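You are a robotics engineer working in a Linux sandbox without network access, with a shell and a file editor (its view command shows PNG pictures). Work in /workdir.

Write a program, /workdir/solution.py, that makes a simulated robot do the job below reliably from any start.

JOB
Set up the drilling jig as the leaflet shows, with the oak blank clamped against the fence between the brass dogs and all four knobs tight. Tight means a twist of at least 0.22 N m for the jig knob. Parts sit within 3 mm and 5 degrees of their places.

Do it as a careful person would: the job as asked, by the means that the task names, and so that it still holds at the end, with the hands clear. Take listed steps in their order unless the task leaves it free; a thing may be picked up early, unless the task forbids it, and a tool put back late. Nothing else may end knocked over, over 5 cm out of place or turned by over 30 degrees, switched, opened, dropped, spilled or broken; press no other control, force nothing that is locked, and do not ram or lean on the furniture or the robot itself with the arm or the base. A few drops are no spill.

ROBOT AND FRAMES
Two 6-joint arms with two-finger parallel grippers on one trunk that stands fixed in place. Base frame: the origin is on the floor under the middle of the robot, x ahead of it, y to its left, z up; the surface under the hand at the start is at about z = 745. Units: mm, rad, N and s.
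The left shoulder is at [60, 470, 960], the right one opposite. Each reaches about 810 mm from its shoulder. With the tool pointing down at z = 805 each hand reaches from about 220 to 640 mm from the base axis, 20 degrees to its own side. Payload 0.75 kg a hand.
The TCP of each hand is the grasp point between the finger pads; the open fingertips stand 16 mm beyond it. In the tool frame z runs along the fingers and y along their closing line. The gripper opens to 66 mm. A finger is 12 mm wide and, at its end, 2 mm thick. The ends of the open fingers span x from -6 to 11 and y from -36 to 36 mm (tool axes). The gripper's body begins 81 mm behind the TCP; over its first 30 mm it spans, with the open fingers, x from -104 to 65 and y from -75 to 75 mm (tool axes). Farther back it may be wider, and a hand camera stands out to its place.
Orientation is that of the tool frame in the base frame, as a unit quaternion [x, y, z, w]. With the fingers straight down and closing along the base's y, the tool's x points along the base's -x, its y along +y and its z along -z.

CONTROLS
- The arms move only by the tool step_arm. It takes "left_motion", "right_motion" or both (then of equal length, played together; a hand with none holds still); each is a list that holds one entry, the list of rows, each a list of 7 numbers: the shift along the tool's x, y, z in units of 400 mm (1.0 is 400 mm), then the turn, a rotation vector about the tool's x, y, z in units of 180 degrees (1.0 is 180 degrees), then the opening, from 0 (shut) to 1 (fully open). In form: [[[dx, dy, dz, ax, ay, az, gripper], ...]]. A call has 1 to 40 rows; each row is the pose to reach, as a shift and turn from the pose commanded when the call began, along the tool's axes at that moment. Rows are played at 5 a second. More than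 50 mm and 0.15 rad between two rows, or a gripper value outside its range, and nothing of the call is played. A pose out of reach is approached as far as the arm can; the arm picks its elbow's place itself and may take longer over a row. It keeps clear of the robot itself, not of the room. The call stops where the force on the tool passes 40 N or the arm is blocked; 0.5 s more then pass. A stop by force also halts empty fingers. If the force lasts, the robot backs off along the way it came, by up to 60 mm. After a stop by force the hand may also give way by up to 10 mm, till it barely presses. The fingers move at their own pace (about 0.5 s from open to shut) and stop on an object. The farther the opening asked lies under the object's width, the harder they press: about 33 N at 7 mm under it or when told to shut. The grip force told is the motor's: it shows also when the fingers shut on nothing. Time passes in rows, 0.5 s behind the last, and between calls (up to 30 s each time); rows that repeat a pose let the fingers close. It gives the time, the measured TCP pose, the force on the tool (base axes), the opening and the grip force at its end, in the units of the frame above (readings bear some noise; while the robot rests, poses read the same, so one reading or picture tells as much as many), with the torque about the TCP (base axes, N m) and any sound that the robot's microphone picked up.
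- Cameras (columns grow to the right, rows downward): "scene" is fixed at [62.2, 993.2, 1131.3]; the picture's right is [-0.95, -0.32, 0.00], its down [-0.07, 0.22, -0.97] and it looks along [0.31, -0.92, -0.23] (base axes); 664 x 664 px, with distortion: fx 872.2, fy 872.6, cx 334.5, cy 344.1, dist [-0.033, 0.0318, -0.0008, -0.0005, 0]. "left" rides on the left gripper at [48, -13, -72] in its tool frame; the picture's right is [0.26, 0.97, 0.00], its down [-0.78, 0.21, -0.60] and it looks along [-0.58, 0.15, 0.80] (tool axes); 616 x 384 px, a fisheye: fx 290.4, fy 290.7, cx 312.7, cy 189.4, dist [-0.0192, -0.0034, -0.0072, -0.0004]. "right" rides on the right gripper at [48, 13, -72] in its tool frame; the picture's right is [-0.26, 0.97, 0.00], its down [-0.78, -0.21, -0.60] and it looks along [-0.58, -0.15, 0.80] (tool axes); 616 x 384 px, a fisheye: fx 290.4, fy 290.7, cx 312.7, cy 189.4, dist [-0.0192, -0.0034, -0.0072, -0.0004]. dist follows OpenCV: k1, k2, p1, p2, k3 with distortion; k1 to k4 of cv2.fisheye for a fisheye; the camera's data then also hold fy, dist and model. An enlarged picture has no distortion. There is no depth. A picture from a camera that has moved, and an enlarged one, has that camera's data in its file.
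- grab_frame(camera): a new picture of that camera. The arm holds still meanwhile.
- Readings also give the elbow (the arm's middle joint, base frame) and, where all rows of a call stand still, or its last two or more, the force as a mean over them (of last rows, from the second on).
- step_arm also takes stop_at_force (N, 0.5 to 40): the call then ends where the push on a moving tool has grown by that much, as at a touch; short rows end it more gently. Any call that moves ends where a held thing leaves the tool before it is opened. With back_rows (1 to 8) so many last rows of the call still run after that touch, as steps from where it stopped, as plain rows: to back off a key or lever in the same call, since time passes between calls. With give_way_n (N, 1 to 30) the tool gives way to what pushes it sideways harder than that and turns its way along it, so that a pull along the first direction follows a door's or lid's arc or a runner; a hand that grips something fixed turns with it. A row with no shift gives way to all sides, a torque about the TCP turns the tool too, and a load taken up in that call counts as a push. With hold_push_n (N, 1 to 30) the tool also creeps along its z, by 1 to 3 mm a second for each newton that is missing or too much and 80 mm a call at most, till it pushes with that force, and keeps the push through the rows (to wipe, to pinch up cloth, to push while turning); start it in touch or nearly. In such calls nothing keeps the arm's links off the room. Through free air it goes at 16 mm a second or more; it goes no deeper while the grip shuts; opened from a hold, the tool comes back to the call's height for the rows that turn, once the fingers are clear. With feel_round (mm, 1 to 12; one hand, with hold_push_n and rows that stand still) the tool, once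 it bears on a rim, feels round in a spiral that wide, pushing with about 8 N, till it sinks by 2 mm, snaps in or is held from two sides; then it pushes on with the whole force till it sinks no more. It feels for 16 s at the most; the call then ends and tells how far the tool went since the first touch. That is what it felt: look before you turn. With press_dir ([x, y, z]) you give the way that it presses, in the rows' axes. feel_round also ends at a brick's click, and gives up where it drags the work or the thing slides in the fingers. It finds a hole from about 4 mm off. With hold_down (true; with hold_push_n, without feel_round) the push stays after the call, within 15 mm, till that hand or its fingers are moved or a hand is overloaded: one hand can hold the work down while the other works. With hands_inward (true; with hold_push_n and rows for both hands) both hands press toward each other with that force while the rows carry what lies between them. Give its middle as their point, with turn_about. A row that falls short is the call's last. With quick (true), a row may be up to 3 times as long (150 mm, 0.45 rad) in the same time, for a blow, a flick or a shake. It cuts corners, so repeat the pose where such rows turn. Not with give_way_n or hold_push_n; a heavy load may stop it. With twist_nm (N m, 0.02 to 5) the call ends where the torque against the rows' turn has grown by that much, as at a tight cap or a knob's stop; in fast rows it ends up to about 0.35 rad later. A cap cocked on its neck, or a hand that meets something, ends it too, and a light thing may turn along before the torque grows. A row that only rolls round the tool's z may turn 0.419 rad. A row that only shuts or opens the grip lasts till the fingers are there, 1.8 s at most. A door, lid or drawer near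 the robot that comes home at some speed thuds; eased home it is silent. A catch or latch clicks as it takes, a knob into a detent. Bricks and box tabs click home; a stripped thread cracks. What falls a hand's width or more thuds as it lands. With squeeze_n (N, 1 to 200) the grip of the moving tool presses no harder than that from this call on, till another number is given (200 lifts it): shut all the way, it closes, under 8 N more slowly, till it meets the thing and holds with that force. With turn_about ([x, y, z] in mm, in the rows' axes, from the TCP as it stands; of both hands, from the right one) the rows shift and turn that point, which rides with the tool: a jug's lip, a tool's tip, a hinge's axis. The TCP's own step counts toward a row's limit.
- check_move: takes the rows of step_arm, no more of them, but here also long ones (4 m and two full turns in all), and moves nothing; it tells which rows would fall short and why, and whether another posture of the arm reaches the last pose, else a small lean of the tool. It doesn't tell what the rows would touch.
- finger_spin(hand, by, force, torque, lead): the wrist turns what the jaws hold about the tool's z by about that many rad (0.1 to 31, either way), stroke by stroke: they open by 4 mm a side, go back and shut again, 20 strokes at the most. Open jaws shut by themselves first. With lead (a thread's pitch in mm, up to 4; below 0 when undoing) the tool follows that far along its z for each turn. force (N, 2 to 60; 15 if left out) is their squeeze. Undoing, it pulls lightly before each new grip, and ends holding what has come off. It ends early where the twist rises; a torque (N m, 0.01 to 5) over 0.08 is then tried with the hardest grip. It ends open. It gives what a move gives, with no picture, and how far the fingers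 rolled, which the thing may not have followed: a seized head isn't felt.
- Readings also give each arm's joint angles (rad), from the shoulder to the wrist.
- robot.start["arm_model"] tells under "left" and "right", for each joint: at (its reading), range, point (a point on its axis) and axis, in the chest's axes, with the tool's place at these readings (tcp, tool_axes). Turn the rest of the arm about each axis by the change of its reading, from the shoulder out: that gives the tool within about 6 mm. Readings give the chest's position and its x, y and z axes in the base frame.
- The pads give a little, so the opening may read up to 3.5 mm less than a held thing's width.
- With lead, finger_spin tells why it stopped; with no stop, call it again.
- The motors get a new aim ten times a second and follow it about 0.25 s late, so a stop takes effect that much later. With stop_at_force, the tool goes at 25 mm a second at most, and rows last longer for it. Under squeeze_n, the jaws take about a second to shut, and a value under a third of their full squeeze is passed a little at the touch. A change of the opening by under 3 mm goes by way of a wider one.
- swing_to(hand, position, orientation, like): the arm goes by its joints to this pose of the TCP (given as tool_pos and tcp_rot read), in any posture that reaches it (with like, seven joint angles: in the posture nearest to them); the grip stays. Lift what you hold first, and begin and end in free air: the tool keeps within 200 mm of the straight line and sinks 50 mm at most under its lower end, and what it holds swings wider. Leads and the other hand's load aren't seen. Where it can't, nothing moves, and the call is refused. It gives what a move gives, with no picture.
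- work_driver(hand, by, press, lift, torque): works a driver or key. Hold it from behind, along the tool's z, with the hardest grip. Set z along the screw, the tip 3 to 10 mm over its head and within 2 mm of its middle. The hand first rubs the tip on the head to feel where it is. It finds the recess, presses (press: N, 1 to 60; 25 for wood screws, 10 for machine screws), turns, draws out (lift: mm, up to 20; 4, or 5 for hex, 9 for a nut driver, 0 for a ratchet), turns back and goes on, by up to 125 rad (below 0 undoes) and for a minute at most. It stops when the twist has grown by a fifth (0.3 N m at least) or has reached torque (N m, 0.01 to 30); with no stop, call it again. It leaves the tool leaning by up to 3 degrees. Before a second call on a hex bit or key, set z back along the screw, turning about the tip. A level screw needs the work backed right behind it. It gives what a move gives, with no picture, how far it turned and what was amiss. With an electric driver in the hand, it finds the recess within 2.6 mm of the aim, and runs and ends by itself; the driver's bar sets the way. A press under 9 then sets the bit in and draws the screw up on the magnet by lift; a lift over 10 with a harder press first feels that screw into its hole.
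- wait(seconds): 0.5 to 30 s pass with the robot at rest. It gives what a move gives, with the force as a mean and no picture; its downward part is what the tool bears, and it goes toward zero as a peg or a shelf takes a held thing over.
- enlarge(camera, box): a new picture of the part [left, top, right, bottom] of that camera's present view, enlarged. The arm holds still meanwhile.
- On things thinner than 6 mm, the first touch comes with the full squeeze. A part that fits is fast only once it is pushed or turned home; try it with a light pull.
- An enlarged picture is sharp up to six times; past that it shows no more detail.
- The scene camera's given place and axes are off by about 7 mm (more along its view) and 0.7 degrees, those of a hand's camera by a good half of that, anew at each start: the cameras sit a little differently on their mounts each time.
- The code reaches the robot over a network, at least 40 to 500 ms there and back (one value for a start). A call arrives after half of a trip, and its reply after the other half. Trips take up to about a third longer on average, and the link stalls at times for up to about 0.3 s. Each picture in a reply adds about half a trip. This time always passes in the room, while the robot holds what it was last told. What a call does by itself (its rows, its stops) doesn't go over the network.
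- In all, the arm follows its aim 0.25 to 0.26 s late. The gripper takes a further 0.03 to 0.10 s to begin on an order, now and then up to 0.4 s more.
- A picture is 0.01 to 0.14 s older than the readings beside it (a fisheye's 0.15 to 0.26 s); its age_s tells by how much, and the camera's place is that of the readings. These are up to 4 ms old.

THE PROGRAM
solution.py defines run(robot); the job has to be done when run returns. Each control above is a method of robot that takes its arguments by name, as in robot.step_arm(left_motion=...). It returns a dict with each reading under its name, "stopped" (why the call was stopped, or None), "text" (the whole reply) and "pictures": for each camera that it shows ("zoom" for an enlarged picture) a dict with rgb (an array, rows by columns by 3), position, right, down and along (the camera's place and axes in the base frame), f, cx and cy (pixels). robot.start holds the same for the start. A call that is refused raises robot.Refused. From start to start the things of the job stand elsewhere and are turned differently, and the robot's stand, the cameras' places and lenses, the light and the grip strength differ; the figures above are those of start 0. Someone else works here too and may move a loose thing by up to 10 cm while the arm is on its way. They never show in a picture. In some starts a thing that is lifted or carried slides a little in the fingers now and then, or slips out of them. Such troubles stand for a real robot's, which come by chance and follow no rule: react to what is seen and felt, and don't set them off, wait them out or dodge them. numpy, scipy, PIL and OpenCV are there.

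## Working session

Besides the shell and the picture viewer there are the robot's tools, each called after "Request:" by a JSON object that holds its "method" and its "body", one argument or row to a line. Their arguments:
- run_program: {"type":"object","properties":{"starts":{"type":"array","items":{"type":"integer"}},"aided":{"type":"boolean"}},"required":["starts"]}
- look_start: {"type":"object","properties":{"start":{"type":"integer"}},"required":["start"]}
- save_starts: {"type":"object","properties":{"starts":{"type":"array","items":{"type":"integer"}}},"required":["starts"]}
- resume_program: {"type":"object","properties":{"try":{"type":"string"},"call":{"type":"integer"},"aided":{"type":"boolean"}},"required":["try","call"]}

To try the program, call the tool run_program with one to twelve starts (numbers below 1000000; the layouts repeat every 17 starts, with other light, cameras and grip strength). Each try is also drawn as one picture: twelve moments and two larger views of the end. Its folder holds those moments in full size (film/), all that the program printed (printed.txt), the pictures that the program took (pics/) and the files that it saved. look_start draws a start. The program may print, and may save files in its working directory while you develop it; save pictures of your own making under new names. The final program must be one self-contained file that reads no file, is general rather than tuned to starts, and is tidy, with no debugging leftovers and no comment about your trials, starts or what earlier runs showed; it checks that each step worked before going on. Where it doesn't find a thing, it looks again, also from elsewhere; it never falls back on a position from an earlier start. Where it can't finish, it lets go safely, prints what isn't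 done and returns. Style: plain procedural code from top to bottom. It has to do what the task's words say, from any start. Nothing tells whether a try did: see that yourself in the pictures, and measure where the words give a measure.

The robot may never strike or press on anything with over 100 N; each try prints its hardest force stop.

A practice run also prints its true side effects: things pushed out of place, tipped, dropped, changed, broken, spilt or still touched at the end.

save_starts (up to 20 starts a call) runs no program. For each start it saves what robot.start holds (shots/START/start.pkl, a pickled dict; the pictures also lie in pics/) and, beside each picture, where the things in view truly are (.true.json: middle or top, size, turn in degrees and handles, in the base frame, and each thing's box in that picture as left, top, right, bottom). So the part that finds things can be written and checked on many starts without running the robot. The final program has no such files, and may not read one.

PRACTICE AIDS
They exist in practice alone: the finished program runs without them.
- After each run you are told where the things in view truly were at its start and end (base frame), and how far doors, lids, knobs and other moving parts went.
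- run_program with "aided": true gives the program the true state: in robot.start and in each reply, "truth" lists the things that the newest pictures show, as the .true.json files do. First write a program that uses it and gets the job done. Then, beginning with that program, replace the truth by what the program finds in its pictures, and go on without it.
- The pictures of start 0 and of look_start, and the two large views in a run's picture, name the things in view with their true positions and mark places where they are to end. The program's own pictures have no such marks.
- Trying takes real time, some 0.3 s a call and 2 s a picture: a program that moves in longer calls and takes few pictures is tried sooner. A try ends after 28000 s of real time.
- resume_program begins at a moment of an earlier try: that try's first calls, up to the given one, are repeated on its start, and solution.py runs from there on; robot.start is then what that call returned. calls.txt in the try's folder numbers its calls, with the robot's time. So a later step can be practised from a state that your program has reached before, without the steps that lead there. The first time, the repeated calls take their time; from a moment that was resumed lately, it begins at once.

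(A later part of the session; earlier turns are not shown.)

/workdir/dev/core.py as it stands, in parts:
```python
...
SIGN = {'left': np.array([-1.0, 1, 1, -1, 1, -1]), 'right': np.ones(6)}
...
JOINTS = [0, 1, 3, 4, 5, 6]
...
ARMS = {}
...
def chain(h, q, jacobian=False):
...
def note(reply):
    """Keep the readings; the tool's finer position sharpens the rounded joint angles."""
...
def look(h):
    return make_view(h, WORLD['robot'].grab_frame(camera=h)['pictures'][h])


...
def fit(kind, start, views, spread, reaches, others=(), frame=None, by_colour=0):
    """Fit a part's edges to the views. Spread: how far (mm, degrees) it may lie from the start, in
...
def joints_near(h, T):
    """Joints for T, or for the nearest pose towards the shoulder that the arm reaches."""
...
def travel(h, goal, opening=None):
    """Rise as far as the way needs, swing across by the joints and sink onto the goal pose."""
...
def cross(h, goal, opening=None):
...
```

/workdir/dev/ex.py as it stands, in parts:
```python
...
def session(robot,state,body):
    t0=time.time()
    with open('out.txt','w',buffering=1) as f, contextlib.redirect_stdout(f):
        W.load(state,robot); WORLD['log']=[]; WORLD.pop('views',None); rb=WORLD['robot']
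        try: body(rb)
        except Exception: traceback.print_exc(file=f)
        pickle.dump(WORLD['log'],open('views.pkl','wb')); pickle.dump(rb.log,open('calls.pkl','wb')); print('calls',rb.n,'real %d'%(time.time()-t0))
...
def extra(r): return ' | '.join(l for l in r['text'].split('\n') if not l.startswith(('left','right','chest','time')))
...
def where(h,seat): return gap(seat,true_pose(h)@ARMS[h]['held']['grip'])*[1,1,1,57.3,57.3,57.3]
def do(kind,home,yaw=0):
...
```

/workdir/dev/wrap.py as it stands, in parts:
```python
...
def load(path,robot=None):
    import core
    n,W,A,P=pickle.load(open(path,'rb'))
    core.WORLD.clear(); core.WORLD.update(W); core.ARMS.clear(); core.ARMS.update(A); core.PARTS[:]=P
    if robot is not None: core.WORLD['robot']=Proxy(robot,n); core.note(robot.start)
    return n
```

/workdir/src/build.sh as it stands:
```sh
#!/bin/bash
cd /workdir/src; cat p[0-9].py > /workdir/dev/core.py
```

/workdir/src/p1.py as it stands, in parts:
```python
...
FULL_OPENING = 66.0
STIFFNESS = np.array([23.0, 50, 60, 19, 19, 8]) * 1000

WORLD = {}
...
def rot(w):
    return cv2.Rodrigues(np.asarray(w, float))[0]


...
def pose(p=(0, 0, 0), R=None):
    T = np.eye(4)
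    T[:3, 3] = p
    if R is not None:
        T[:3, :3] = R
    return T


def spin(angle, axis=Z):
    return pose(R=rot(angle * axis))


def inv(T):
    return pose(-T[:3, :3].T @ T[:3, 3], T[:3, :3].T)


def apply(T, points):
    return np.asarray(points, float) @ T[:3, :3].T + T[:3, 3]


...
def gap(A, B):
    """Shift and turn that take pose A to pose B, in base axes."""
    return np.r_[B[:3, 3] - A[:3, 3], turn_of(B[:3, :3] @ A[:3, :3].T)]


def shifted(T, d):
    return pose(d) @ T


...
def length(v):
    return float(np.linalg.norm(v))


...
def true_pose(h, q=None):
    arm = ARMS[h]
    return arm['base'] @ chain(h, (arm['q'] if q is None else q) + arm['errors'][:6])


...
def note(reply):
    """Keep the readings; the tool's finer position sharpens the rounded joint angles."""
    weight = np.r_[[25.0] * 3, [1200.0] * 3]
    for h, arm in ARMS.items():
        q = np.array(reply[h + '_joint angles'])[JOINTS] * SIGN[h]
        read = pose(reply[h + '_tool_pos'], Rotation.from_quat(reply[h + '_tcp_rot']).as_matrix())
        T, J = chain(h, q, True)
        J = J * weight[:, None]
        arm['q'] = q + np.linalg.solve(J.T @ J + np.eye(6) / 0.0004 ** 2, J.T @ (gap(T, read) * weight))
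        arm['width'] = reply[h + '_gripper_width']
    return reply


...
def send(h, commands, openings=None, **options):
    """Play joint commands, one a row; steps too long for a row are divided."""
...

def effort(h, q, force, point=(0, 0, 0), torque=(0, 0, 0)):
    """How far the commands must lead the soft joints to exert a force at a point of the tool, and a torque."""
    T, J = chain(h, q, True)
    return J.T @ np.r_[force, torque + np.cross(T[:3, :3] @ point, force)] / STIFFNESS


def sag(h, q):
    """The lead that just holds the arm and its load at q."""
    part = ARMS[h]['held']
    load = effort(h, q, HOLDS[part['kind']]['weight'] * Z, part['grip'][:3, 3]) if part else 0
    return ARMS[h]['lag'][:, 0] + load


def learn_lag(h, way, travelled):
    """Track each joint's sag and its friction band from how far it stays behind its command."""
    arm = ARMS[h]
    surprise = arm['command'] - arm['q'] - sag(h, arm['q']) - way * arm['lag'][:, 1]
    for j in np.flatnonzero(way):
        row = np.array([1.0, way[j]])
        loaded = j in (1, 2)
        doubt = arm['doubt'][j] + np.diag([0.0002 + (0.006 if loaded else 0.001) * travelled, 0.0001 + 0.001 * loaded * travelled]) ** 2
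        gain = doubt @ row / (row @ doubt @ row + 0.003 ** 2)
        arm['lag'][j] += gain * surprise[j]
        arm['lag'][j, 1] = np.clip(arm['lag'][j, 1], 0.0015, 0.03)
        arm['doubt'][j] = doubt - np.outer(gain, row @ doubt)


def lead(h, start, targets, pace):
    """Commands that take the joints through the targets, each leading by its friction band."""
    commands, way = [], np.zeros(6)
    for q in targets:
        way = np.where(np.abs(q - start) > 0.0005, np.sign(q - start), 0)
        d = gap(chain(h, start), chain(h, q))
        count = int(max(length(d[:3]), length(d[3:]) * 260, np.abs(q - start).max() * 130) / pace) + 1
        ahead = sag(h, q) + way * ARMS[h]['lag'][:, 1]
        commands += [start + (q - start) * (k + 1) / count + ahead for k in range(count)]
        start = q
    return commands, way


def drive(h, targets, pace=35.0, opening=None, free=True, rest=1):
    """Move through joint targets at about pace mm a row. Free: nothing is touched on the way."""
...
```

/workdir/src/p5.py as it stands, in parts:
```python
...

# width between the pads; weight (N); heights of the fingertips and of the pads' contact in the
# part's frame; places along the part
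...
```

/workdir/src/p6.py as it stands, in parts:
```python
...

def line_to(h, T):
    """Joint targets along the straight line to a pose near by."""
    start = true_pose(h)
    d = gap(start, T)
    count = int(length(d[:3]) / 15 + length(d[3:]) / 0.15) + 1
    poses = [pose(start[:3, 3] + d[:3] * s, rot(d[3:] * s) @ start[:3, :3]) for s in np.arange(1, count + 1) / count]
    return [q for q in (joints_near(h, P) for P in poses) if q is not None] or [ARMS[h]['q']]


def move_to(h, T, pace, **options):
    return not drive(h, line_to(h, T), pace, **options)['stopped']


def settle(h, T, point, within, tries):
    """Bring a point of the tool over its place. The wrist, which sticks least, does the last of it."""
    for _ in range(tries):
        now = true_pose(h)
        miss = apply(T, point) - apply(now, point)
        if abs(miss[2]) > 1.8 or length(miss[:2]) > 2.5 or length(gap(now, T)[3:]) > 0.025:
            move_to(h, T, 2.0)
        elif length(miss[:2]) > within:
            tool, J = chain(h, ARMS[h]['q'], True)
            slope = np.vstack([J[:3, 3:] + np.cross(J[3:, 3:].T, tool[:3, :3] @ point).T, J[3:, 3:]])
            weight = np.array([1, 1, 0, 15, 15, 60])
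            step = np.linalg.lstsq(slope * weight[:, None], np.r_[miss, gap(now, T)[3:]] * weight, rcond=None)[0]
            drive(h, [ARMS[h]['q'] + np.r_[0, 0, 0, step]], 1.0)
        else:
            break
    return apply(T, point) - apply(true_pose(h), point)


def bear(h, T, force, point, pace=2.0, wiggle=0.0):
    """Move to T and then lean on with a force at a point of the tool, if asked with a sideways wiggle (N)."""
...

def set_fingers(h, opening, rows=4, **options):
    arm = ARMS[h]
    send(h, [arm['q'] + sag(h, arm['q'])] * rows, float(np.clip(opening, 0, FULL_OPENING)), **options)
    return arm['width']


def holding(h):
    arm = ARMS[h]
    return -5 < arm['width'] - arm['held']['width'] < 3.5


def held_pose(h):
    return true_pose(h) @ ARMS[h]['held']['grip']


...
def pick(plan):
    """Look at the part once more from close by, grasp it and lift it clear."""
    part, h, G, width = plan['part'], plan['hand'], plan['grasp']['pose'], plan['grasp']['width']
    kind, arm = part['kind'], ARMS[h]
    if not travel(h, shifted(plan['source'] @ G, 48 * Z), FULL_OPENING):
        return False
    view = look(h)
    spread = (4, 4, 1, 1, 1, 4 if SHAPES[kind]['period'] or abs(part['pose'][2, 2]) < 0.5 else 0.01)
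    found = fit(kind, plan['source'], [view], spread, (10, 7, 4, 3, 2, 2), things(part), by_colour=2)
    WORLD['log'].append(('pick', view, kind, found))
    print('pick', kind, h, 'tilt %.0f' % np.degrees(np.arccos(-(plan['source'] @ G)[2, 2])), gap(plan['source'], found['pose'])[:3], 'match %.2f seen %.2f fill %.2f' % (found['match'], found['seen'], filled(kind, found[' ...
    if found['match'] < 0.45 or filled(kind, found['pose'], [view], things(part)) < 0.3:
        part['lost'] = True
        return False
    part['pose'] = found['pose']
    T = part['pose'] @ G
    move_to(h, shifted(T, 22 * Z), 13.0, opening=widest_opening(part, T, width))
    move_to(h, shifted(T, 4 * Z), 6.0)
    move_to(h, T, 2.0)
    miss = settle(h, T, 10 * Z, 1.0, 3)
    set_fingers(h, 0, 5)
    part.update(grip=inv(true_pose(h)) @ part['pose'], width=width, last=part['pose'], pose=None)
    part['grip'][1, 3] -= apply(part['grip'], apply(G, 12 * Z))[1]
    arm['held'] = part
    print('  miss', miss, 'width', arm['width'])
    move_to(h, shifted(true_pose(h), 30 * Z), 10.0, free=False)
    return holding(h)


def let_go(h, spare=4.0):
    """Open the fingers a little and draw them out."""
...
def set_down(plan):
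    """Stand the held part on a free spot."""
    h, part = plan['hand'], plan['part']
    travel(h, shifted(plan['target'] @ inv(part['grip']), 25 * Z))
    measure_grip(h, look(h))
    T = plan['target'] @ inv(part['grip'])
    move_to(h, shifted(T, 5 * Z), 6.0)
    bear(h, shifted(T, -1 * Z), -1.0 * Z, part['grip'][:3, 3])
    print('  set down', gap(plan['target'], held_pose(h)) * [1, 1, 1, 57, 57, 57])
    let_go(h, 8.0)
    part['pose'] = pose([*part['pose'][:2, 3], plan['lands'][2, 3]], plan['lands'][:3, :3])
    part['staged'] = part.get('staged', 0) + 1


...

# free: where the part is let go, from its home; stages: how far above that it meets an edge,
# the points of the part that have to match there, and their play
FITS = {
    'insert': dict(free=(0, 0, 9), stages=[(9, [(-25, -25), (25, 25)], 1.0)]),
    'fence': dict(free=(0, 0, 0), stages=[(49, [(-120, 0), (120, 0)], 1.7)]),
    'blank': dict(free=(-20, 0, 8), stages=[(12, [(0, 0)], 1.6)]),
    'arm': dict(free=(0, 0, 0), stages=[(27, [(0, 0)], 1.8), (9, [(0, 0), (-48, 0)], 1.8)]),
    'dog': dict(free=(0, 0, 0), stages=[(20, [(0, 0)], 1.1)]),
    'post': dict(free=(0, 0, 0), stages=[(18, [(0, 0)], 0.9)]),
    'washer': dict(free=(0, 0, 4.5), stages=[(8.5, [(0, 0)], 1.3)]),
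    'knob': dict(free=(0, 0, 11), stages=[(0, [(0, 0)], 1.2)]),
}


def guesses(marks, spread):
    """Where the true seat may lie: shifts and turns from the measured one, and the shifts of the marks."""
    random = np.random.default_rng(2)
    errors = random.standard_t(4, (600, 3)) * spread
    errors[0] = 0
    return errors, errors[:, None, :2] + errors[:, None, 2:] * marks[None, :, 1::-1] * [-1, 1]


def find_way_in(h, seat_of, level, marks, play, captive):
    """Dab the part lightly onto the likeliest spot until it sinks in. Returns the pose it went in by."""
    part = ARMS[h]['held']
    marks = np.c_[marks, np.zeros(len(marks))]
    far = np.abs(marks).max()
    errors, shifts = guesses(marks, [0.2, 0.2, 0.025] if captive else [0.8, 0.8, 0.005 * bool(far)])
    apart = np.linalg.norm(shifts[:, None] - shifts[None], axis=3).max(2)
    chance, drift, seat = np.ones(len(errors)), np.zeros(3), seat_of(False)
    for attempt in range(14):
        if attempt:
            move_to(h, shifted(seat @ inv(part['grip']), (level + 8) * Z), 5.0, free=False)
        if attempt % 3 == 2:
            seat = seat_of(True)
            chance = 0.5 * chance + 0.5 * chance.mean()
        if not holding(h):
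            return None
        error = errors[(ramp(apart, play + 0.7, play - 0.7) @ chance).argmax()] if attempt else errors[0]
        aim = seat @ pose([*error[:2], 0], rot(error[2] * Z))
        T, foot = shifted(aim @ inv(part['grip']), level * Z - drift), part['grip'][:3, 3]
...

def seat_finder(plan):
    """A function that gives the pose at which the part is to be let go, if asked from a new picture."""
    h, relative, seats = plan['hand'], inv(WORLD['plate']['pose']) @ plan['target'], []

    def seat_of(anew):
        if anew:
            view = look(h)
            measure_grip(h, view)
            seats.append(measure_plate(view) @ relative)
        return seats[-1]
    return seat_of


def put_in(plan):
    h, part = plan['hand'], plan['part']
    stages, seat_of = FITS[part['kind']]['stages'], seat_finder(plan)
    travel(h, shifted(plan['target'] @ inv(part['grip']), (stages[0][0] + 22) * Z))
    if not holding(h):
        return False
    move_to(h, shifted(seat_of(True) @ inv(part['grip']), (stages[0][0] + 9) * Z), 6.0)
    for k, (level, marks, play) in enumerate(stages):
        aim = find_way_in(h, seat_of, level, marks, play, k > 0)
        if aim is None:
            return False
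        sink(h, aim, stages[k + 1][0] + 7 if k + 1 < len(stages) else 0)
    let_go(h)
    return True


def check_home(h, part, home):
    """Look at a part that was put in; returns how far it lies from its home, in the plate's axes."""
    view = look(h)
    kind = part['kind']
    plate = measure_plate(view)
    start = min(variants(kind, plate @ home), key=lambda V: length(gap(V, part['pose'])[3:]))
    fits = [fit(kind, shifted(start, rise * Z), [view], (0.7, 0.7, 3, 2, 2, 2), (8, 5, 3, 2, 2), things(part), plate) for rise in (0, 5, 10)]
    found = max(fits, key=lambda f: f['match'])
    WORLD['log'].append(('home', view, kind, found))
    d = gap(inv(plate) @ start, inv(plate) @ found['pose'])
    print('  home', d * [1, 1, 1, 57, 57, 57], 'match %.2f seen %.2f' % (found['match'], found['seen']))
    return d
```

View /workdir/v/a.png

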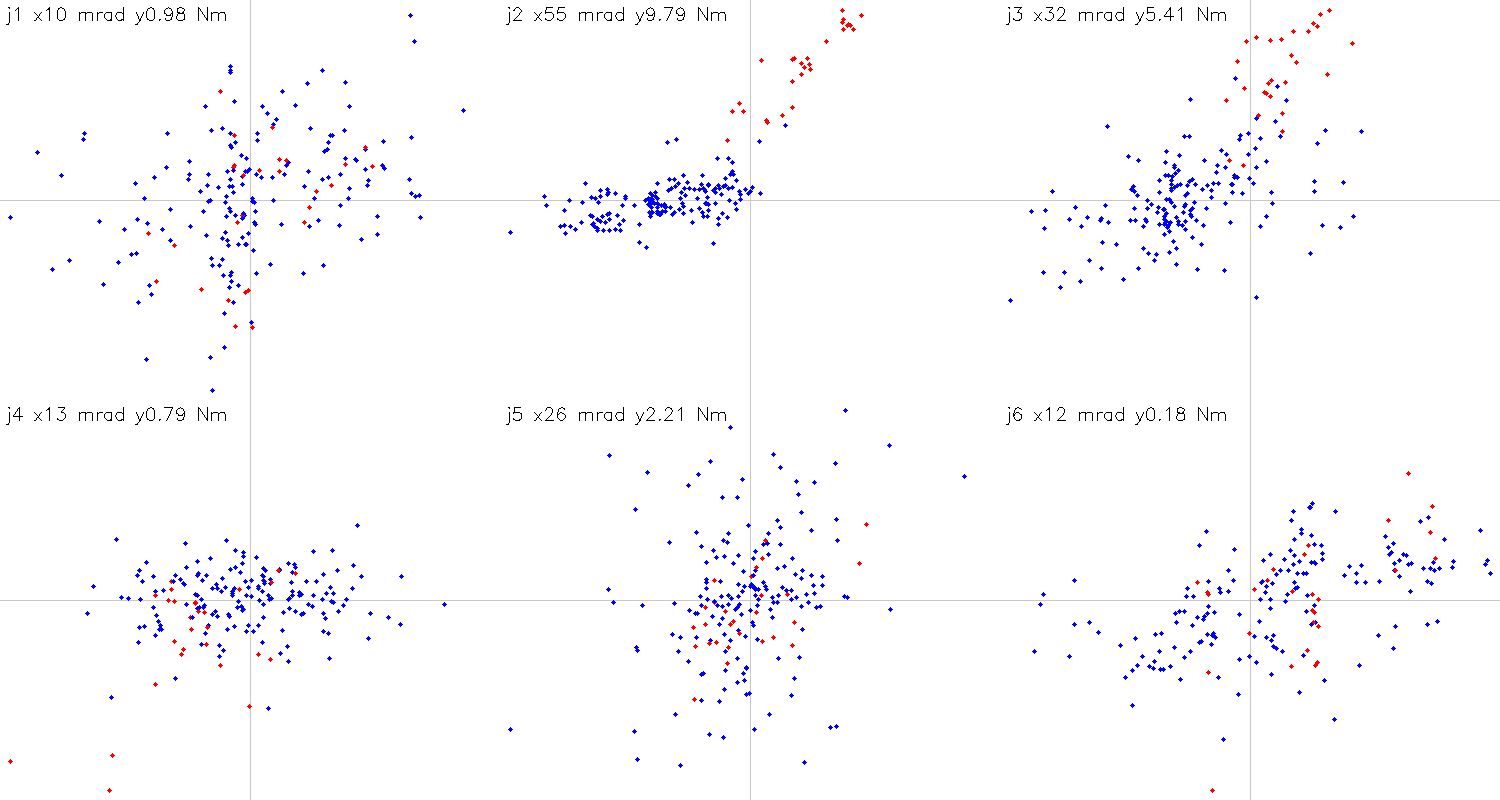

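```bash
cd /workdir/dev; cat > t22.py <<'E'
from dv import *
import sys
C=pickle.load(open(f'../runs/{sys.argv[1]}/calls.pkl','rb')); a,b=int(sys.argv[2]),int(sys.argv[3]); q0=None
for i,c in enumerate(C):
    if a<=c['n']<=b and 'time_s' in c['r']:
        h='right'; r=c['r']; cmd=C[i+1]['before'][h]; q=np.array(r[h+'_joint angles'])[JOINTS]*SIGN[h]
        if q0 is None: q0=q
        T,J=chain(h,q,True); tau=-J.T@np.r_[r[h+'_ft_force'],np.array(r[h+'_torque'])*1000]/1000
        print(c['n'],c['rows'],'z%.1f'%r[h+'_tool_pos'][2],' '.join('%4d>%4d(%4.1f)|'%(round(x),round(y),t) for x,y,t in zip((cmd-q0)*1000,(q-q0)*1000,tau)))
E
python t22.py 018_start0 107 150
```

```text
107 5 z870.0   -6>   0(-0.1)|  -11>   0( 0.6)|   -6>   0( 0.4)|    1>   0(-0.1)|   -2>   0( 0.1)|   -4>   0(-0.0)|
108 4 z865.1   -6>  -2(-0.1)|   -5>   5( 0.5)|    1>   9(-0.2)|   -1>   0(-0.1)|  -15> -13(-0.5)|   -4>  -1(-0.1)|
109 4 z865.0   -2>  -2( 0.1)|  -15>   5(-0.3)|   -2>   9(-0.5)|   -5>   1( 0.1)|  -21> -18(-0.2)|   -4>  -1(-0.0)|
110 3 z865.0   -2>  -2(-0.3)|  -15>   5(-0.3)|   -3>   9(-0.3)|   -5>   1(-0.1)|  -21> -18(-0.1)|   -3>  -1(-0.0)|
111 3 z865.1   -2>  -2(-0.2)|  -14>   5(-0.4)|   -3>   7(-0.6)|   -4>   1(-0.0)|  -21> -18(-0.3)|   -4>  -1( 0.0)|
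112 3 z865.2   -2>  -2( 0.1)|  -14>   5(-0.6)|   -3>   7(-1.4)|   -4>   1( 0.0)|  -21> -16(-0.9)|   -4>  -1(-0.0)|
113 7 z861.5   -6>  -2(-0.2)|   22>  12( 7.2)|   15>   9( 4.1)|   -4>   0(-0.2)|  -30> -26(-0.0)|   -5>  -5(-0.0)|
114 5 z861.4   -3>  -4( 0.2)|   33>  12( 9.1)|   18>   9( 5.0)|   -2>   0(-0.1)|  -31> -28(-0.1)|   -2>  -5(-0.0)|
115 4 z867.4    3>  -4( 0.8)|  -40>  -2(-0.1)|   14>  10( 1.8)|   -2>   1( 0.2)|  -10>  -6( 1.6)|    7>  -5( 0.0)|
116 3 z866.8    3>  -4( 0.0)|  -35>  -2( 0.6)|   21>  12( 1.6)|   -2>   1(-0.0)|  -26> -14( 1.1)|    7>  -5( 0.0)|
117 3 z867.6   -4>  -4( 0.1)|  -20>  -2(-0.4)|    5>  12(-1.3)|    8>   8( 0.1)|   -7>  -2(-0.9)|   -7>  -5(-0.0)|
118 4 z863.0    3>  -2( 0.1)|  -35>  -2( 0.3)|   27>  28( 1.8)|   -3>   0(-0.0)|  -29> -28( 1.4)|    7>  -1( 0.0)|
119 3 z863.2    3>  -2(-0.1)|  -35>  -2(-0.8)|   12>  28( 0.3)|   -3>   0( 0.0)|  -25> -26( 0.6)|    2>  -1( 0.1)|
120 3 z864.3    3>  -2(-0.2)|  -35>  -2(-0.7)|   12>  24(-0.7)|   -3>   0(-0.0)|  -27> -23(-0.2)|    2>  -1( 0.0)|
121 6 z857.9    3>   0( 0.1)|    9>   2( 4.4)|   42>  38( 2.0)|   -4>   0(-0.0)|  -42> -47(-0.3)|    2>  -1( 0.1)|
122 5 z857.8   -1>   0( 0.2)|   24>  -2( 9.5)|   53>  45( 4.8)|   -3>   0(-0.0)|  -53> -56(-0.4)|    2>  -1(-0.0)|
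123 4 z865.7   -1>   0( 0.0)|  -36>  -4(-1.6)|   -1>  21(-0.5)|   -1>   0( 0.1)|   -9> -13( 0.4)|    1>  -1( 0.0)|
124 3 z865.6   -1>   0( 0.1)|  -13>  -2(-0.8)|    6>  19(-1.7)|   -1>  -2( 0.1)|  -25> -25(-1.1)|   -3>  -1( 0.1)|
125 2 z865.5    0>   0(-0.1)|  -22>  -2(-0.2)|   13>  19(-0.7)|   -5>  -2( 0.0)|  -22> -23(-0.5)|    3>  -1( 0.0)|
126 7 z861.5   -1>   0(-0.5)|   14>   0( 7.0)|   35>  30( 3.3)|   -1>  -2(-0.2)|  -39> -35(-0.5)|   -4>  -1( 0.0)|
127 5 z861.5   -1>   0( 0.2)|   21>  -2( 9.0)|   45>  31( 4.4)|   -5>  -2(-0.0)|  -41> -37(-0.5)|    2>  -1( 0.0)|
128 3 z864.0    4>   0( 0.0)|  -45>  -2(-1.3)|   14>  24(-0.7)|    0>  -2( 0.0)|  -16> -13( 0.0)|    8>   0( 0.0)|
129 4 z859.4    4>   0( 0.5)|  -39>  -4(-0.1)|   34>  43( 1.8)|    0>  -2( 0.1)|  -32> -35( 1.5)|    3>   0(-0.0)|
130 5 z863.9    4>   0( 0.1)|  -43>  -7(-1.2)|   21>  33(-0.7)|    0>  -2( 0.0)|  -28> -23( 0.0)|    3>   0( 0.0)|
131 4 z864.3    0>   0( 0.3)|  -29>  -7(-0.1)|   26>  33(-0.1)|    2>  -2( 0.1)|  -33> -28( 0.0)|   -3>   0( 0.0)|
132 2 z864.3    1>   2( 0.1)|  -30>  -7(-0.1)|   25>  33( 0.5)|    1>  -2(-0.1)|  -32> -28( 0.5)|   -2>   0(-0.0)|
133 2 z864.4    1>   2(-0.0)|  -30>  -7(-0.6)|   25>  33(-0.4)|    0>  -2(-0.0)|  -32> -28(-0.0)|    3>   0(-0.0)|
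134 6 z861.5    1>   2( 0.6)|    4>  -9( 7.3)|   48>  45( 4.5)|    0>  -2( 0.1)|  -46> -46( 0.3)|   -2>   0( 0.0)|
135 5 z861.5    0>   0( 0.2)|   12> -11( 9.0)|   58>  47( 5.4)|   -4>  -2(-0.1)|  -53> -49( 0.2)|    3>   0( 0.0)|
136 3 z869.0    6>   0( 0.2)|  -45>  -9(-1.4)|    4>  19(-0.6)|    1>   0( 0.1)|  -12>  -7( 0.2)|    9>   2( 0.0)|
137 3 z864.0    6>   0( 0.3)|  -17> -11( 1.1)|   22>  38( 1.2)|   -1>  -2( 0.1)|  -27> -32( 0.5)|   -1>   0(-0.1)|
138 4 z863.7    1>   2(-0.2)|  -32>  -9(-0.2)|   28>  38( 0.4)|    4>   7(-0.1)|  -44> -39( 0.4)|   -3>  -3(-0.1)|
139 3 z865.2    6>   2(-0.0)|  -17>  -7(-0.6)|   10>  30(-1.9)|   -3>  -2( 0.0)|  -24> -26(-1.3)|    9>   2( 0.0)|
140 4 z865.2    1>   2( 0.3)|  -30>  -7(-0.1)|   20>  30( 0.9)|    3>   7( 0.1)|  -34> -32( 0.8)|   -2>   2(-0.1)|
141 3 z865.2    1>   2( 0.7)|  -30>  -9(-0.2)|   20>  30( 0.7)|    0>   7( 0.2)|  -35> -32( 0.7)|   -2>   2(-0.0)|
142 7 z861.4    6>   2( 0.2)|   10>  -2( 6.8)|   29>  31( 3.9)|   -4>   0(-0.0)|  -41> -42( 0.1)|    0>  -3( 0.0)|
143 5 z861.4    2>   2(-0.5)|   20>  -4( 8.8)|   41>  37( 4.6)|   -4>  -2(-0.3)|  -48> -47(-0.4)|    0>  -3(-0.0)|
144 3 z868.7   -6>   2(-0.3)|  -48> -14(-1.6)|    7>  30(-0.7)|    0>   0(-0.1)|  -14> -13( 0.2)|    0>  -1( 0.0)|
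145 4 z866.6   -6>   0(-0.3)|  -19> -11(-0.2)|   19>  30(-0.9)|   -2>   0(-0.2)|  -30> -23(-0.7)|   -5>  -3(-0.1)|
146 3 z866.5    0>   0( 0.2)|  -32> -11(-0.2)|   19>  30( 0.3)|   -8>   0( 0.1)|  -29> -30( 0.3)|    8>  -3( 0.1)|
147 3 z866.5    0>   0(-0.0)|  -32> -11(-0.6)|   20>  30(-0.2)|  -10>  -9( 0.0)|  -26> -30( 0.1)|    9>   2( 0.1)|
148 3 z866.4    0>   0(-0.0)|  -32> -11(-0.4)|   19>  30(-0.1)|   -6>  -9( 0.0)|  -26> -26( 0.1)|    0>   2(-0.0)|
149 2 z866.6    0>   0( 0.3)|  -32> -11(-0.7)|   20>  30(-1.2)|   -7>  -9( 0.1)|  -28> -25(-0.6)|    0>   2(-0.0)|
150 7 z861.5   -6>  -2(-0.4)|    8>  -4( 6.5)|   40>  37( 3.4)|   -2>  -2(-0.2)|  -43> -44(-0.2)|   -5>  -5( 0.0)|
```

```bash
cd /workdir/dev; cat > t23.py <<'E'
from dv import *
import wrap as W
from scipy.spatial.transform import Rotation as Ro
W.load('det0.pkl')
Q=[];Q2=[]
for run in ('015_start0','018_start0','017_start0'):
    for c in pickle.load(open(f'../runs/{run}/calls.pkl','rb')):
        if 'time_s' in c['r'] and 'right_motion' in c['kw']:
            note(c['r']); Q.append(np.array(c['r']['right_joint angles'])[JOINTS]); Q2.append(ARMS['right']['q'].copy())
Q=np.array(Q);Q2=np.array(Q2)
steps=np.arange(1.05e-3,4e-3,2e-7)
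for j in range(6):
    u=np.unique(Q[:,j]); s=np.abs(np.exp(2j*np.pi*u[None]/steps[:,None]).mean(1)); k=np.argsort(-s)[:1]
    print(j,len(u),[(round(steps[i]*1000,4),round(s[i],2)) for i in k],np.sort(u)[len(u)//2:len(u)//2+14].round(3).tolist())
print(np.std(Q2-Q,axis=0)*1000)
E
python t23.py
```

```text
0 50 [(np.float64(2.3416), np.float64(0.51))] [0.339, 0.344, 0.353, 0.367, 0.38, 0.393, 0.433, 0.436, 0.44, 0.442, 0.443, 0.529, 0.532, 0.536]
1 107 [(np.float64(2.3414), np.float64(0.55))] [0.679, 0.681, 0.682, 0.684, 0.686, 0.688, 0.689, 0.691, 0.695, 0.696, 0.698, 0.702, 0.707, 0.71]
2 120 [(np.float64(1.7454), np.float64(0.55))] [1.21, 1.211, 1.213, 1.215, 1.216, 1.218, 1.22, 1.223, 1.243, 1.253, 1.255, 1.257, 1.258, 1.26]
3 60 [(np.float64(1.7454), np.float64(0.53))] [0.066, 0.068, 0.07, 0.073, 0.075, 0.093, 0.098, 0.117, 0.119, 0.122, 0.124, 0.127, 0.129, 0.141]
4 135 [(np.float64(2.3418), np.float64(0.54))] [1.147, 1.155, 1.168, 1.171, 1.175, 1.182, 1.187, 1.201, 1.204, 1.206, 1.21, 1.211, 1.227, 1.229]
5 105 [(np.float64(2.3418), np.float64(0.54))] [-0.127, -0.126, -0.124, -0.122, -0.106, 0.007, 0.009, 0.01, 0.012, 0.014, 0.016, 0.021, 0.033, 0.042]
[0.6  0.58 0.5  0.29 0.44 0.17]
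```

```bash
cd /workdir/src; python - <<'E'
import re
s=open('p1.py').read()
s=s.replace("STIFFNESS = np.array([23.0, 50, 60, 19, 19, 8]) * 1000\n","")
a=s.index('def effort('); b=s.index('def learn_lag(')
s=s[:a]+s[b:]
s=s.replace("arm['command'] - arm['q'] - sag(h, arm['q']) - way","arm['command'] - arm['q'] - arm['lag'][:, 0] - way").replace("ahead = sag(h, q) + way","ahead = ARMS[h]['lag'][:, 0] + way").replace("0.0004 ** 2","0.0006 ** 2")
open('p1.py','w').write(s)
s=open('p5.py').read()
s=re.sub(r" weight=[\d.]+,","",s).replace(" weight (N);","")
open('p5.py','w').write(s)
s=open('p6.py').read()
a=s.index('def settle('); b=s.index('def set_fingers(')
s=s[:a]+'''def lever(h, point):
    """How a point of the tool moves, and how the tool turns, with each joint."""
    T, J = chain(h, ARMS[h]['q'], True)
    return np.vstack([J[:3] + np.cross(J[3:].T, T[:3, :3] @ point).T, J[3:]])


def miss_below(h, T, point):
    """By how much a point would miss its place in T if the shoulder alone lowered it, and that shoulder angle."""
    now, arc = true_pose(h), lever(h, point)[:, 1]
    miss = np.r_[apply(T, point) - apply(now, point), gap(now, T)[3:]]
    return miss - arc * miss[2] / arc[2], miss[2] / arc[2]


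def wrist_step(h, point, miss):
    L, weight = lever(h, point), np.array([1, 1, 0, 15, 15, 80])
    L = L - np.outer(L[:, 1], L[2]) / L[2, 1]
    return np.r_[0, 0, 0, np.linalg.lstsq(L[:, 3:] * weight[:, None], miss * weight, rcond=None)[0]]


def poise(h, T, point, height, pace):
    """Go to where the shoulder alone would lower the tool by height onto T."""
    q = joints_near(h, T)
    if q is not None:
        move_to(h, true_pose(h, q + SHOULDER_ONLY * height / lever(h, point)[2, 1]), pace)


def line_up(h, T, point, within, turn_within=0.02):
    """The big joints stick and jump, so the wrist does the fine aiming over T."""
    for _ in range(4):
        miss, fall = miss_below(h, T, point)
        if length(miss[:2]) > 3.5 or length(miss[3:5]) > 0.03 or fall < 0.003:
            poise(h, T, point, 12, 4.0)
            poise(h, T, point, 6, 2.0)
        elif length(miss[:2]) > within or abs(miss[5]) > turn_within:
            drive(h, [ARMS[h]['q'] + wrist_step(h, point, miss)], 1.0)
        else:
            break


def shoulder(h, angle, pace=2.0):
    return drive(h, [ARMS[h]['q'] + angle * SHOULDER_ONLY], pace, free=False)


def dab(h, T, point, push=0.011):
    """Lower the tool onto T by the shoulder, and on by an angle that presses with a few newtons."""
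    return shoulder(h, miss_below(h, T, point)[1] + push)


def stir(h, T, point, radius, turn, phase):
    """Keep pressing and rub the point round its place in T."""
    arm, miss = ARMS[h], miss_below(h, T, point)[0]
    ring = [np.r_[radius * size * rot((phase + k * 1.1) * Z) @ X, 0, 0, turn * np.sin(1.9 * k + phase)]
            for k, size in enumerate([0.4, 0.6, 0.8, 1, 1, 1, 1, 1, 0.7, 0.5, 0])]
    commands = np.array(lead(h, arm['q'], [arm['q'] + wrist_step(h, point, miss + step) for step in ring], 9.0)[0])
    commands[:, 1] = arm['command'][1] + 0.002
    return send(h, commands)


'''+s[b:]
s=s.replace("def line_to(h, T):","SHOULDER_ONLY = np.eye(6)[1]\n\n\ndef line_to(h, T):")
s=s.replace("[arm['q'] + sag(h, arm['q'])] * rows","[arm['q'] + arm['lag'][:, 0]] * rows")
s=s.replace('''    move_to(h, shifted(T, 4 * Z), 6.0)
    move_to(h, T, 2.0)
    miss = settle(h, T, 10 * Z, 1.0, 3)
''','''    poise(h, T, 10 * Z, 6, 4.0)
    line_up(h, T, 10 * Z, 1.0, 0.03)
    for _ in range(2):
        if miss_below(h, T, 10 * Z)[1] > 0.002:
            dab(h, T, 10 * Z, 0.0)
    miss = apply(T, 10 * Z) - apply(true_pose(h), 10 * Z)
''')
s=s.replace('''    move_to(h, shifted(T, 5 * Z), 6.0)
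    bear(h, shifted(T, -1 * Z), -1.0 * Z, part['grip'][:3, 3])
''','''    poise(h, T, part['grip'][:3, 3], 6, 5.0)
    dab(h, T, part['grip'][:3, 3], 0.005)
''')
a=s.index('# free: where the part'); b=s.index('def seat_finder(')
s=s[:a]+'''# free: where the part is let go, from its home; stages: how far above that it meets an edge,
# and how widely it is stirred and turned there to find its way in
FITS = {
    'insert': dict(free=(0, 0, 9), stages=[(9, 1.2, 0.012)]),
    'fence': dict(free=(0, 0, 0), stages=[(49, 1.0, 0.008)]),
    'blank': dict(free=(-20, 0, 8), stages=[(12, 1.2, 0.01)]),
    'arm': dict(free=(0, 0, 0), stages=[(27, 1.3, 0), (9, 0, 0.035)]),
    'dog': dict(free=(0, 0, 0), stages=[(20, 1.3, 0)]),
    'post': dict(free=(0, 0, 0), stages=[(18, 1.3, 0)]),
    'washer': dict(free=(0, 0, 4.5), stages=[(8.5, 1.2, 0)]),
    'knob': dict(free=(0, 0, 11), stages=[(0, 1.2, 0)]),
}


def height_over(h, seat):
    """How high the held part's underside is over its seat; of the fence, the higher end counts."""
    ends = [[-120, 0, 0], [120, 0, 0]] if ARMS[h]['held']['kind'] == 'fence' else [[0, 0, 0]]
    return apply(held_pose(h), ends)[:, 2].max() - seat[2, 3]


def find_way_in(h, seat_of, level, radius, turn, enough=4.0):
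    """Dab the part onto its seat, and then all round it, until it sinks in by enough."""
    part, seat = ARMS[h]['held'], seat_of(False)
    for attempt in range(12):
        if attempt:
            shoulder(h, -0.015, 3.0)
        if attempt % 2 == 1:
            seat = seat_of(True)
        if not holding(h):
            return False
        wide, phase = np.sqrt(max(attempt - 1, 0)) * 0.6, 2.4 * attempt
        aim = seat @ pose(wide * radius * rot(phase * Z) @ X, rot(wide * turn * np.sin(1.7 * phase) * Z))
        T, foot = shifted(aim @ inv(part['grip']), level * Z), part['grip'][:3, 3]
        line_up(h, T, foot, 0.5, turn / 2 or 0.03)
        before = miss_below(h, T, foot)[0]
        r = dab(h, T, foot)
        print('  dab', attempt, 'aim', gap(seat, aim)[[0, 1, 5]] * [1, 1, 57], 'poised', -before[[0, 1, 3, 4, 5]] * [1, 1, 57, 57, 57], 'landed', (gap(seat, held_pose(h)) - level * np.r_[Z, 0, 0, 0]) * [1, 1, 1, 57, 57, 57], 'F', r[h + '_ft_force'][2])
        if height_over(h, seat) > level - enough:
            r = stir(h, T, foot, radius, turn, phase)
            print('    stirred', (gap(seat, held_pose(h)) - level * np.r_[Z, 0, 0, 0]) * [1, 1, 1, 57, 57, 57], 'F', r[h + '_ft_force'][2])
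        if height_over(h, seat) < level - enough:
            return True
    return False


def sink(h, seat, level):
    """Lower the part, which has found its way in, to a height over its seat; says how far it stays above that."""
    part = ARMS[h]['held']
    for attempt in range(3):
        now, foot = held_pose(h), part['grip'][:3, 3]
        T = pose([*(now[:2, 3] + seat[:2, 3]) / 2, seat[2, 3] + level], seat[:3, :3]) @ inv(part['grip'])
        if attempt:
            stir(h, true_pose(h), foot, 0.8, 0, attempt)
        move_to(h, shifted(T, -1.5 * Z * (level == 0)), 3.5, free=False)
        print('  sink', (gap(seat, held_pose(h)) - level * np.r_[Z, 0, 0, 0]) * [1, 1, 1, 57, 57, 57], 'F', WORLD['robot'].log[-1]['r'][h + '_ft_force'])
        if height_over(h, seat) < level + 3.5:
            break
    return height_over(h, seat) - level


'''+s[b:]
a=s.index('def put_in('); b=s.index('def check_home(')
s=s[:a]+'''def approach(plan, seat_of):
    """Carry the part over its place, measure both and come down close."""
    h, part = plan['hand'], plan['part']
    level = FITS[part['kind']]['stages'][0][0]
    travel(h, shifted(plan['target'] @ inv(part['grip']), (level + 22) * Z))
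    if holding(h):
        poise(h, shifted(seat_of(True) @ inv(part['grip']), level * Z), part['grip'][:3, 3], 6, 3.5)
    return holding(h)


def put_in(plan):
    h, stages, seat_of = plan['hand'], FITS[plan['part']['kind']]['stages'], seat_finder(plan)
    if not approach(plan, seat_of):
        return False
    for k, stage in enumerate(stages):
        if not find_way_in(h, seat_of, *stage):
            return False
        sink(h, seat_of(False), stages[k + 1][0] + 6 if k + 1 < len(stages) else 0)
    let_go(h)
    return True


'''+s[b:]
open('p6.py','w').write(s)
E
./build.sh; cd ..; cat > solution.py <<'E'
import sys; sys.path.insert(0,'/workdir/dev')
from ex import *
np.set_printoptions(precision=1)
def body(rb):
    do('fence',(70,0,30),90); do('washer',(70,-120,66))
    plan=do('knob',(70,-120,68)); h=plan['hand']; part=plan['part']; seat_of=seat_finder(plan)
    approach(plan,seat_of); seat=seat_of(False); foot=part['grip'][:3,3]
    T=shifted(seat@inv(part['grip']),3.2*X); line_up(h,T,foot,1); r=dab(h,T,foot); top=height_over(h,seat); print('top',where(h,seat),r[h+'_ft_force']); shoulder(h,-.015,3)
    if not find_way_in(h,seat_of,top,1.2,0,2.2): return
    seat=seat_of(False)
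    def turn(a,pace=.14):
        push=ARMS[h]['command'][1]-ARMS[h]['q'][1]-ARMS[h]['lag'][1,0]
        K=held_pose(h); n=int(abs(a)/pace)+1; Q=[joints_near(h,K@spin(-a*(k+1)/n)@inv(part['grip'])) for k in range(n)]
        C=np.array(lead(h,ARMS[h]['q'],Q,50)[0]); C[:,1]=np.array(Q)[:,1]+ARMS[h]['lag'][1].sum()+.008
        r=send(h,list(C)+[C[-1]]); print('turn',a,where(h,seat),r[h+'_torque'],r[h+'_ft_force'],'lag6 %.3f'%(C[-1]-ARMS[h]['q'])[5],extra(r))
        return length(where(h,seat)[:2])<3.5
    for a in (.3,.5,.5,.7):
        if not turn(a): return
    r=shoulder(h,-.012); print('pull',where(h,seat),r[h+'_ft_force'],extra(r))
    if where(h,seat)[2]>top: return
    shoulder(h,.001)
    for k in range(7):
        r=note(rb.finger_spin(hand=h,by=12.5,force=12,lead=1.25,torque=.07)); print('spin',where(h,seat),r['time_s'],extra(r))
        v=look(h); f=fit('knob',pose(apply(seat,[0,0,0])*[1,1,0]+held_pose(h)[2,3]*Z,held_pose(h)[:3,:3]),[v],(1,1,3,1,1,30),(10,7,4,3,2,2)); WORLD['log'].append(('spin',v,'knob',f)); print('  seen',gap(seat,f['pose'])*[1,1,1,57,57,57],f['match'])
        if r['stopped']: break
def run(robot): session(robot,'/workdir/dev/det0.pkl',body)
E
```

```text
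(no output)
```

Request:
{"method": "resume_program", "body": {
  "try": "012_start0",
  "call": 55
}}

```text
start 0: the program ran to its end; ended at 277 s after 68 calls; force stops 0; side effects: none; picture: runs/019_start0/film.png
truly, at the start (base frame, mm): drilling jig plate middle [470.0, -170.0, 796.0], turned -90.0 degrees; square insert middle [450.0, 50.0, 765.0], turned -90.0 degrees; cherry fence middle [320.0, -170.0, 774.0], turned -90.0 degrees; oak blank middle [535.0, -450.0, 765.0], turned -90.0 degrees; brass dog middle [535.0, 40.0, 776.0], turned -90.0 degrees; blue heel post middle [388.0, 193.0, 778.0], turned 73.0 degrees; red clamp arm middle [410.0, -458.0, 763.0], turned 90.0 degrees; brass dog middle [535.0, 100.0, 776.0], turned -90.0 degrees; blue heel post middle [528.0, 165.0, 778.0], turned 71.0 degrees; red clamp arm middle [367.0, -590.0, 752.0], turned -90.0 degrees; wide washer middle [358.0, 40.0, 765.0], turned -90.0 degrees; wide washer middle [358.0, -380.0, 765.0], turned -90.0 degrees; wide washer middle [302.0, 40.0, 765.0], turned -90.0 degrees; wide washer middle [302.0, -380.0, 765.0], turned -90.0 degrees; jig knob middle [315.0, 110.0, 767.0], turned -90.0 degrees; jig knob middle [315.0, -450.0, 767.0], turned -90.0 degrees
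truly, at the end (base frame, mm): drilling jig plate middle [470.0, -170.0, 796.0], turned -90.0 degrees; square insert middle [450.0, 50.0, 765.0], turned -90.0 degrees; cherry fence middle [540.0, -170.0, 804.0], turned -90.0 degrees; oak blank middle [535.0, -450.0, 765.0], turned -90.0 degrees; brass dog middle [535.0, 40.0, 776.0], turned -90.0 degrees; blue heel post middle [388.0, 193.0, 778.0], turned 73.0 degrees; red clamp arm middle [410.0, -458.0, 763.0], turned 90.0 degrees; brass dog middle [535.0, 100.0, 776.0], turned -90.0 degrees; blue heel post middle [528.0, 165.0, 778.0], turned 71.0 degrees; red clamp arm middle [367.0, -590.0, 752.0], turned -90.0 degrees; wide washer middle [358.0, 40.0, 765.0], turned -90.0 degrees; wide washer middle [540.0, -290.0, 823.0], turned -99.0 degrees; wide washer middle [302.0, 40.0, 765.0], turned -90.0 degrees; wide washer middle [302.0, -380.0, 765.0], turned -90.0 degrees; jig knob middle [315.0, 110.0, 767.0], turned -90.0 degrees; jig knob middle [540.0, -290.0, 842.0], turned 137.0 degrees
```

```bash
cd /workdir; cat runs/019_start0/out.txt
```

```text
== fence [70.  0. 30.] cost 0.3 False call 55
pick fence right tilt 0 [-0.   0.3 -0.3] match 1.00 seen 0.65 fill 1.00
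  miss [-0.1  0.9  1.3] width 27.1
  grip [ 0.2 -0.3 -0.9 -0.3 -0.1  0.1] match 0.96 seen 0.58 [1.  0.5 0.3 0.8 0.2 0. ]
  plate [-0.3 -0.   0.2  0.  -0.  -0. ] match 0.98 good 97 [0.2 0.2 0.3]
  dab 0 aim [0. 0. 0.] poised [-0.6  0.5 -0.1  0.4 -0. ] landed [ 0.  -1.2 -6.6 -0.6  0.5 -0.1] F -1.8
  sink [ 1.  -0.1  0.4  0.  -0.  -0. ] F [4.2, 1.4, 6.4]
  plate [ 0.2 -0.1  0.2  0.1  0.  -0. ] match 0.98 good 146 [0.1 0.1 0.1]
  home [-0.1 -0.1  1.4 -0.5 -0.3 -0.1] match 0.99 seen 0.59
== washer [  70. -120.   66.] cost 1.1 False call 78
pick washer right tilt 0 [ 0.3  0.3 -0.6] match 1.00 seen 1.00 fill 1.00
  miss [-0.7 -0.2  0.9] width 22.1
  grip [-0.6 -0.7 -0.3  1.2  0.3 -0. ] match 0.76 seen 0.82 [0.5 0.1 0.9 1.1 1.3 1.5]
  plate [ 0.1 -0.1 -0.3  0.1  0.   0.1] match 0.99 good 100 [0.1 0.1 0.2]
  dab 0 aim [0. 0. 0.] poised [-0.1 -0.5 -0.3  0.2 -0.2] landed [-0.3 -0.4 -6.6 -0.5  0.6 -0.1] F 1.1
  sink [ 0.5  0.7  0.3  0.2 -0.2 -0. ] F [6.7, 2.5, -2.4]
  plate [ 0.2 -0.   0.2  0.1  0.  -0. ] match 0.88 good 111 [0.1 0.1 0.2]
  home [ 0.4  0.4  0.2 -0.7  1.2 -0. ] match 0.81 seen 0.78
== knob [  70. -120.   68.] cost 0.1 False call 98
pick knob right tilt 0 [ 0.4  0.2 -0.1] match 0.91 seen 0.95 fill 0.69
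  miss [-0.3  0.9  0.4] width 39.9
  grip [-0.  -0.8 -0.1  0.3  0.1 -0.2] match 0.94 seen 0.90 [0.2 0.2 0.2 0.5 0.4 0.3]
  plate [-0.  -0.1  0.2 -0.   0.   0. ] match 0.97 good 61 [0.2 0.1 0.2]
top [ 4.4  0.1 -0.5 -0.2 -1.1 -0.1] [-3.0, -1.6, 4.1]
  dab 0 aim [0. 0. 0.] poised [ 0.2 -0.4  0.   0.4 -0.2] landed [-0.1 -0.2 -3.3 -0.1  0.6 -0.1] F 1.2
turn 0.3 [ -0.2  -0.4  -4.   -0.3   0.8 -17.2] [0.03, 0.06, 0.11] [-0.8, -0.4, 6.5] lag6 0.006 
turn 0.5 [ -0.6  -0.6  -4.4  -0.5   0.8 -45.7] [0.02, 0.17, 0.07] [2.1, 1.0, 10.0] lag6 0.006 
turn 0.5 [ -1.1  -0.5  -4.8  -0.9   0.9 -74.4] [0.12, 0.06, 0.09] [-0.6, 0.2, 9.4] lag6 0.002 
turn 0.7 [  -1.4   -0.2   -5.    -1.6    0.8 -114.2] [0.11, -0.03, 0.09] [-1.4, -1.1, 9.4] lag6 0.010 
pull [  -1.7   -0.1   -5.    -1.6    0.9 -114.3] [-1.1, 0.8, -9.8] 
# 122 STOPPED the twist at the wrist rose to the torque asked for
spin [ -5.2  -2.  -12.    0.3   2.2  25.3] 276.2 fingers rolled: 0.541 | strokes: 2 | stopped: the twist at the wrist rose to the torque asked for
  seen [  2.   -0.1 -10.2   0.1   3.2  34.7] 0.38461538461538464
calls 123 real 126
```

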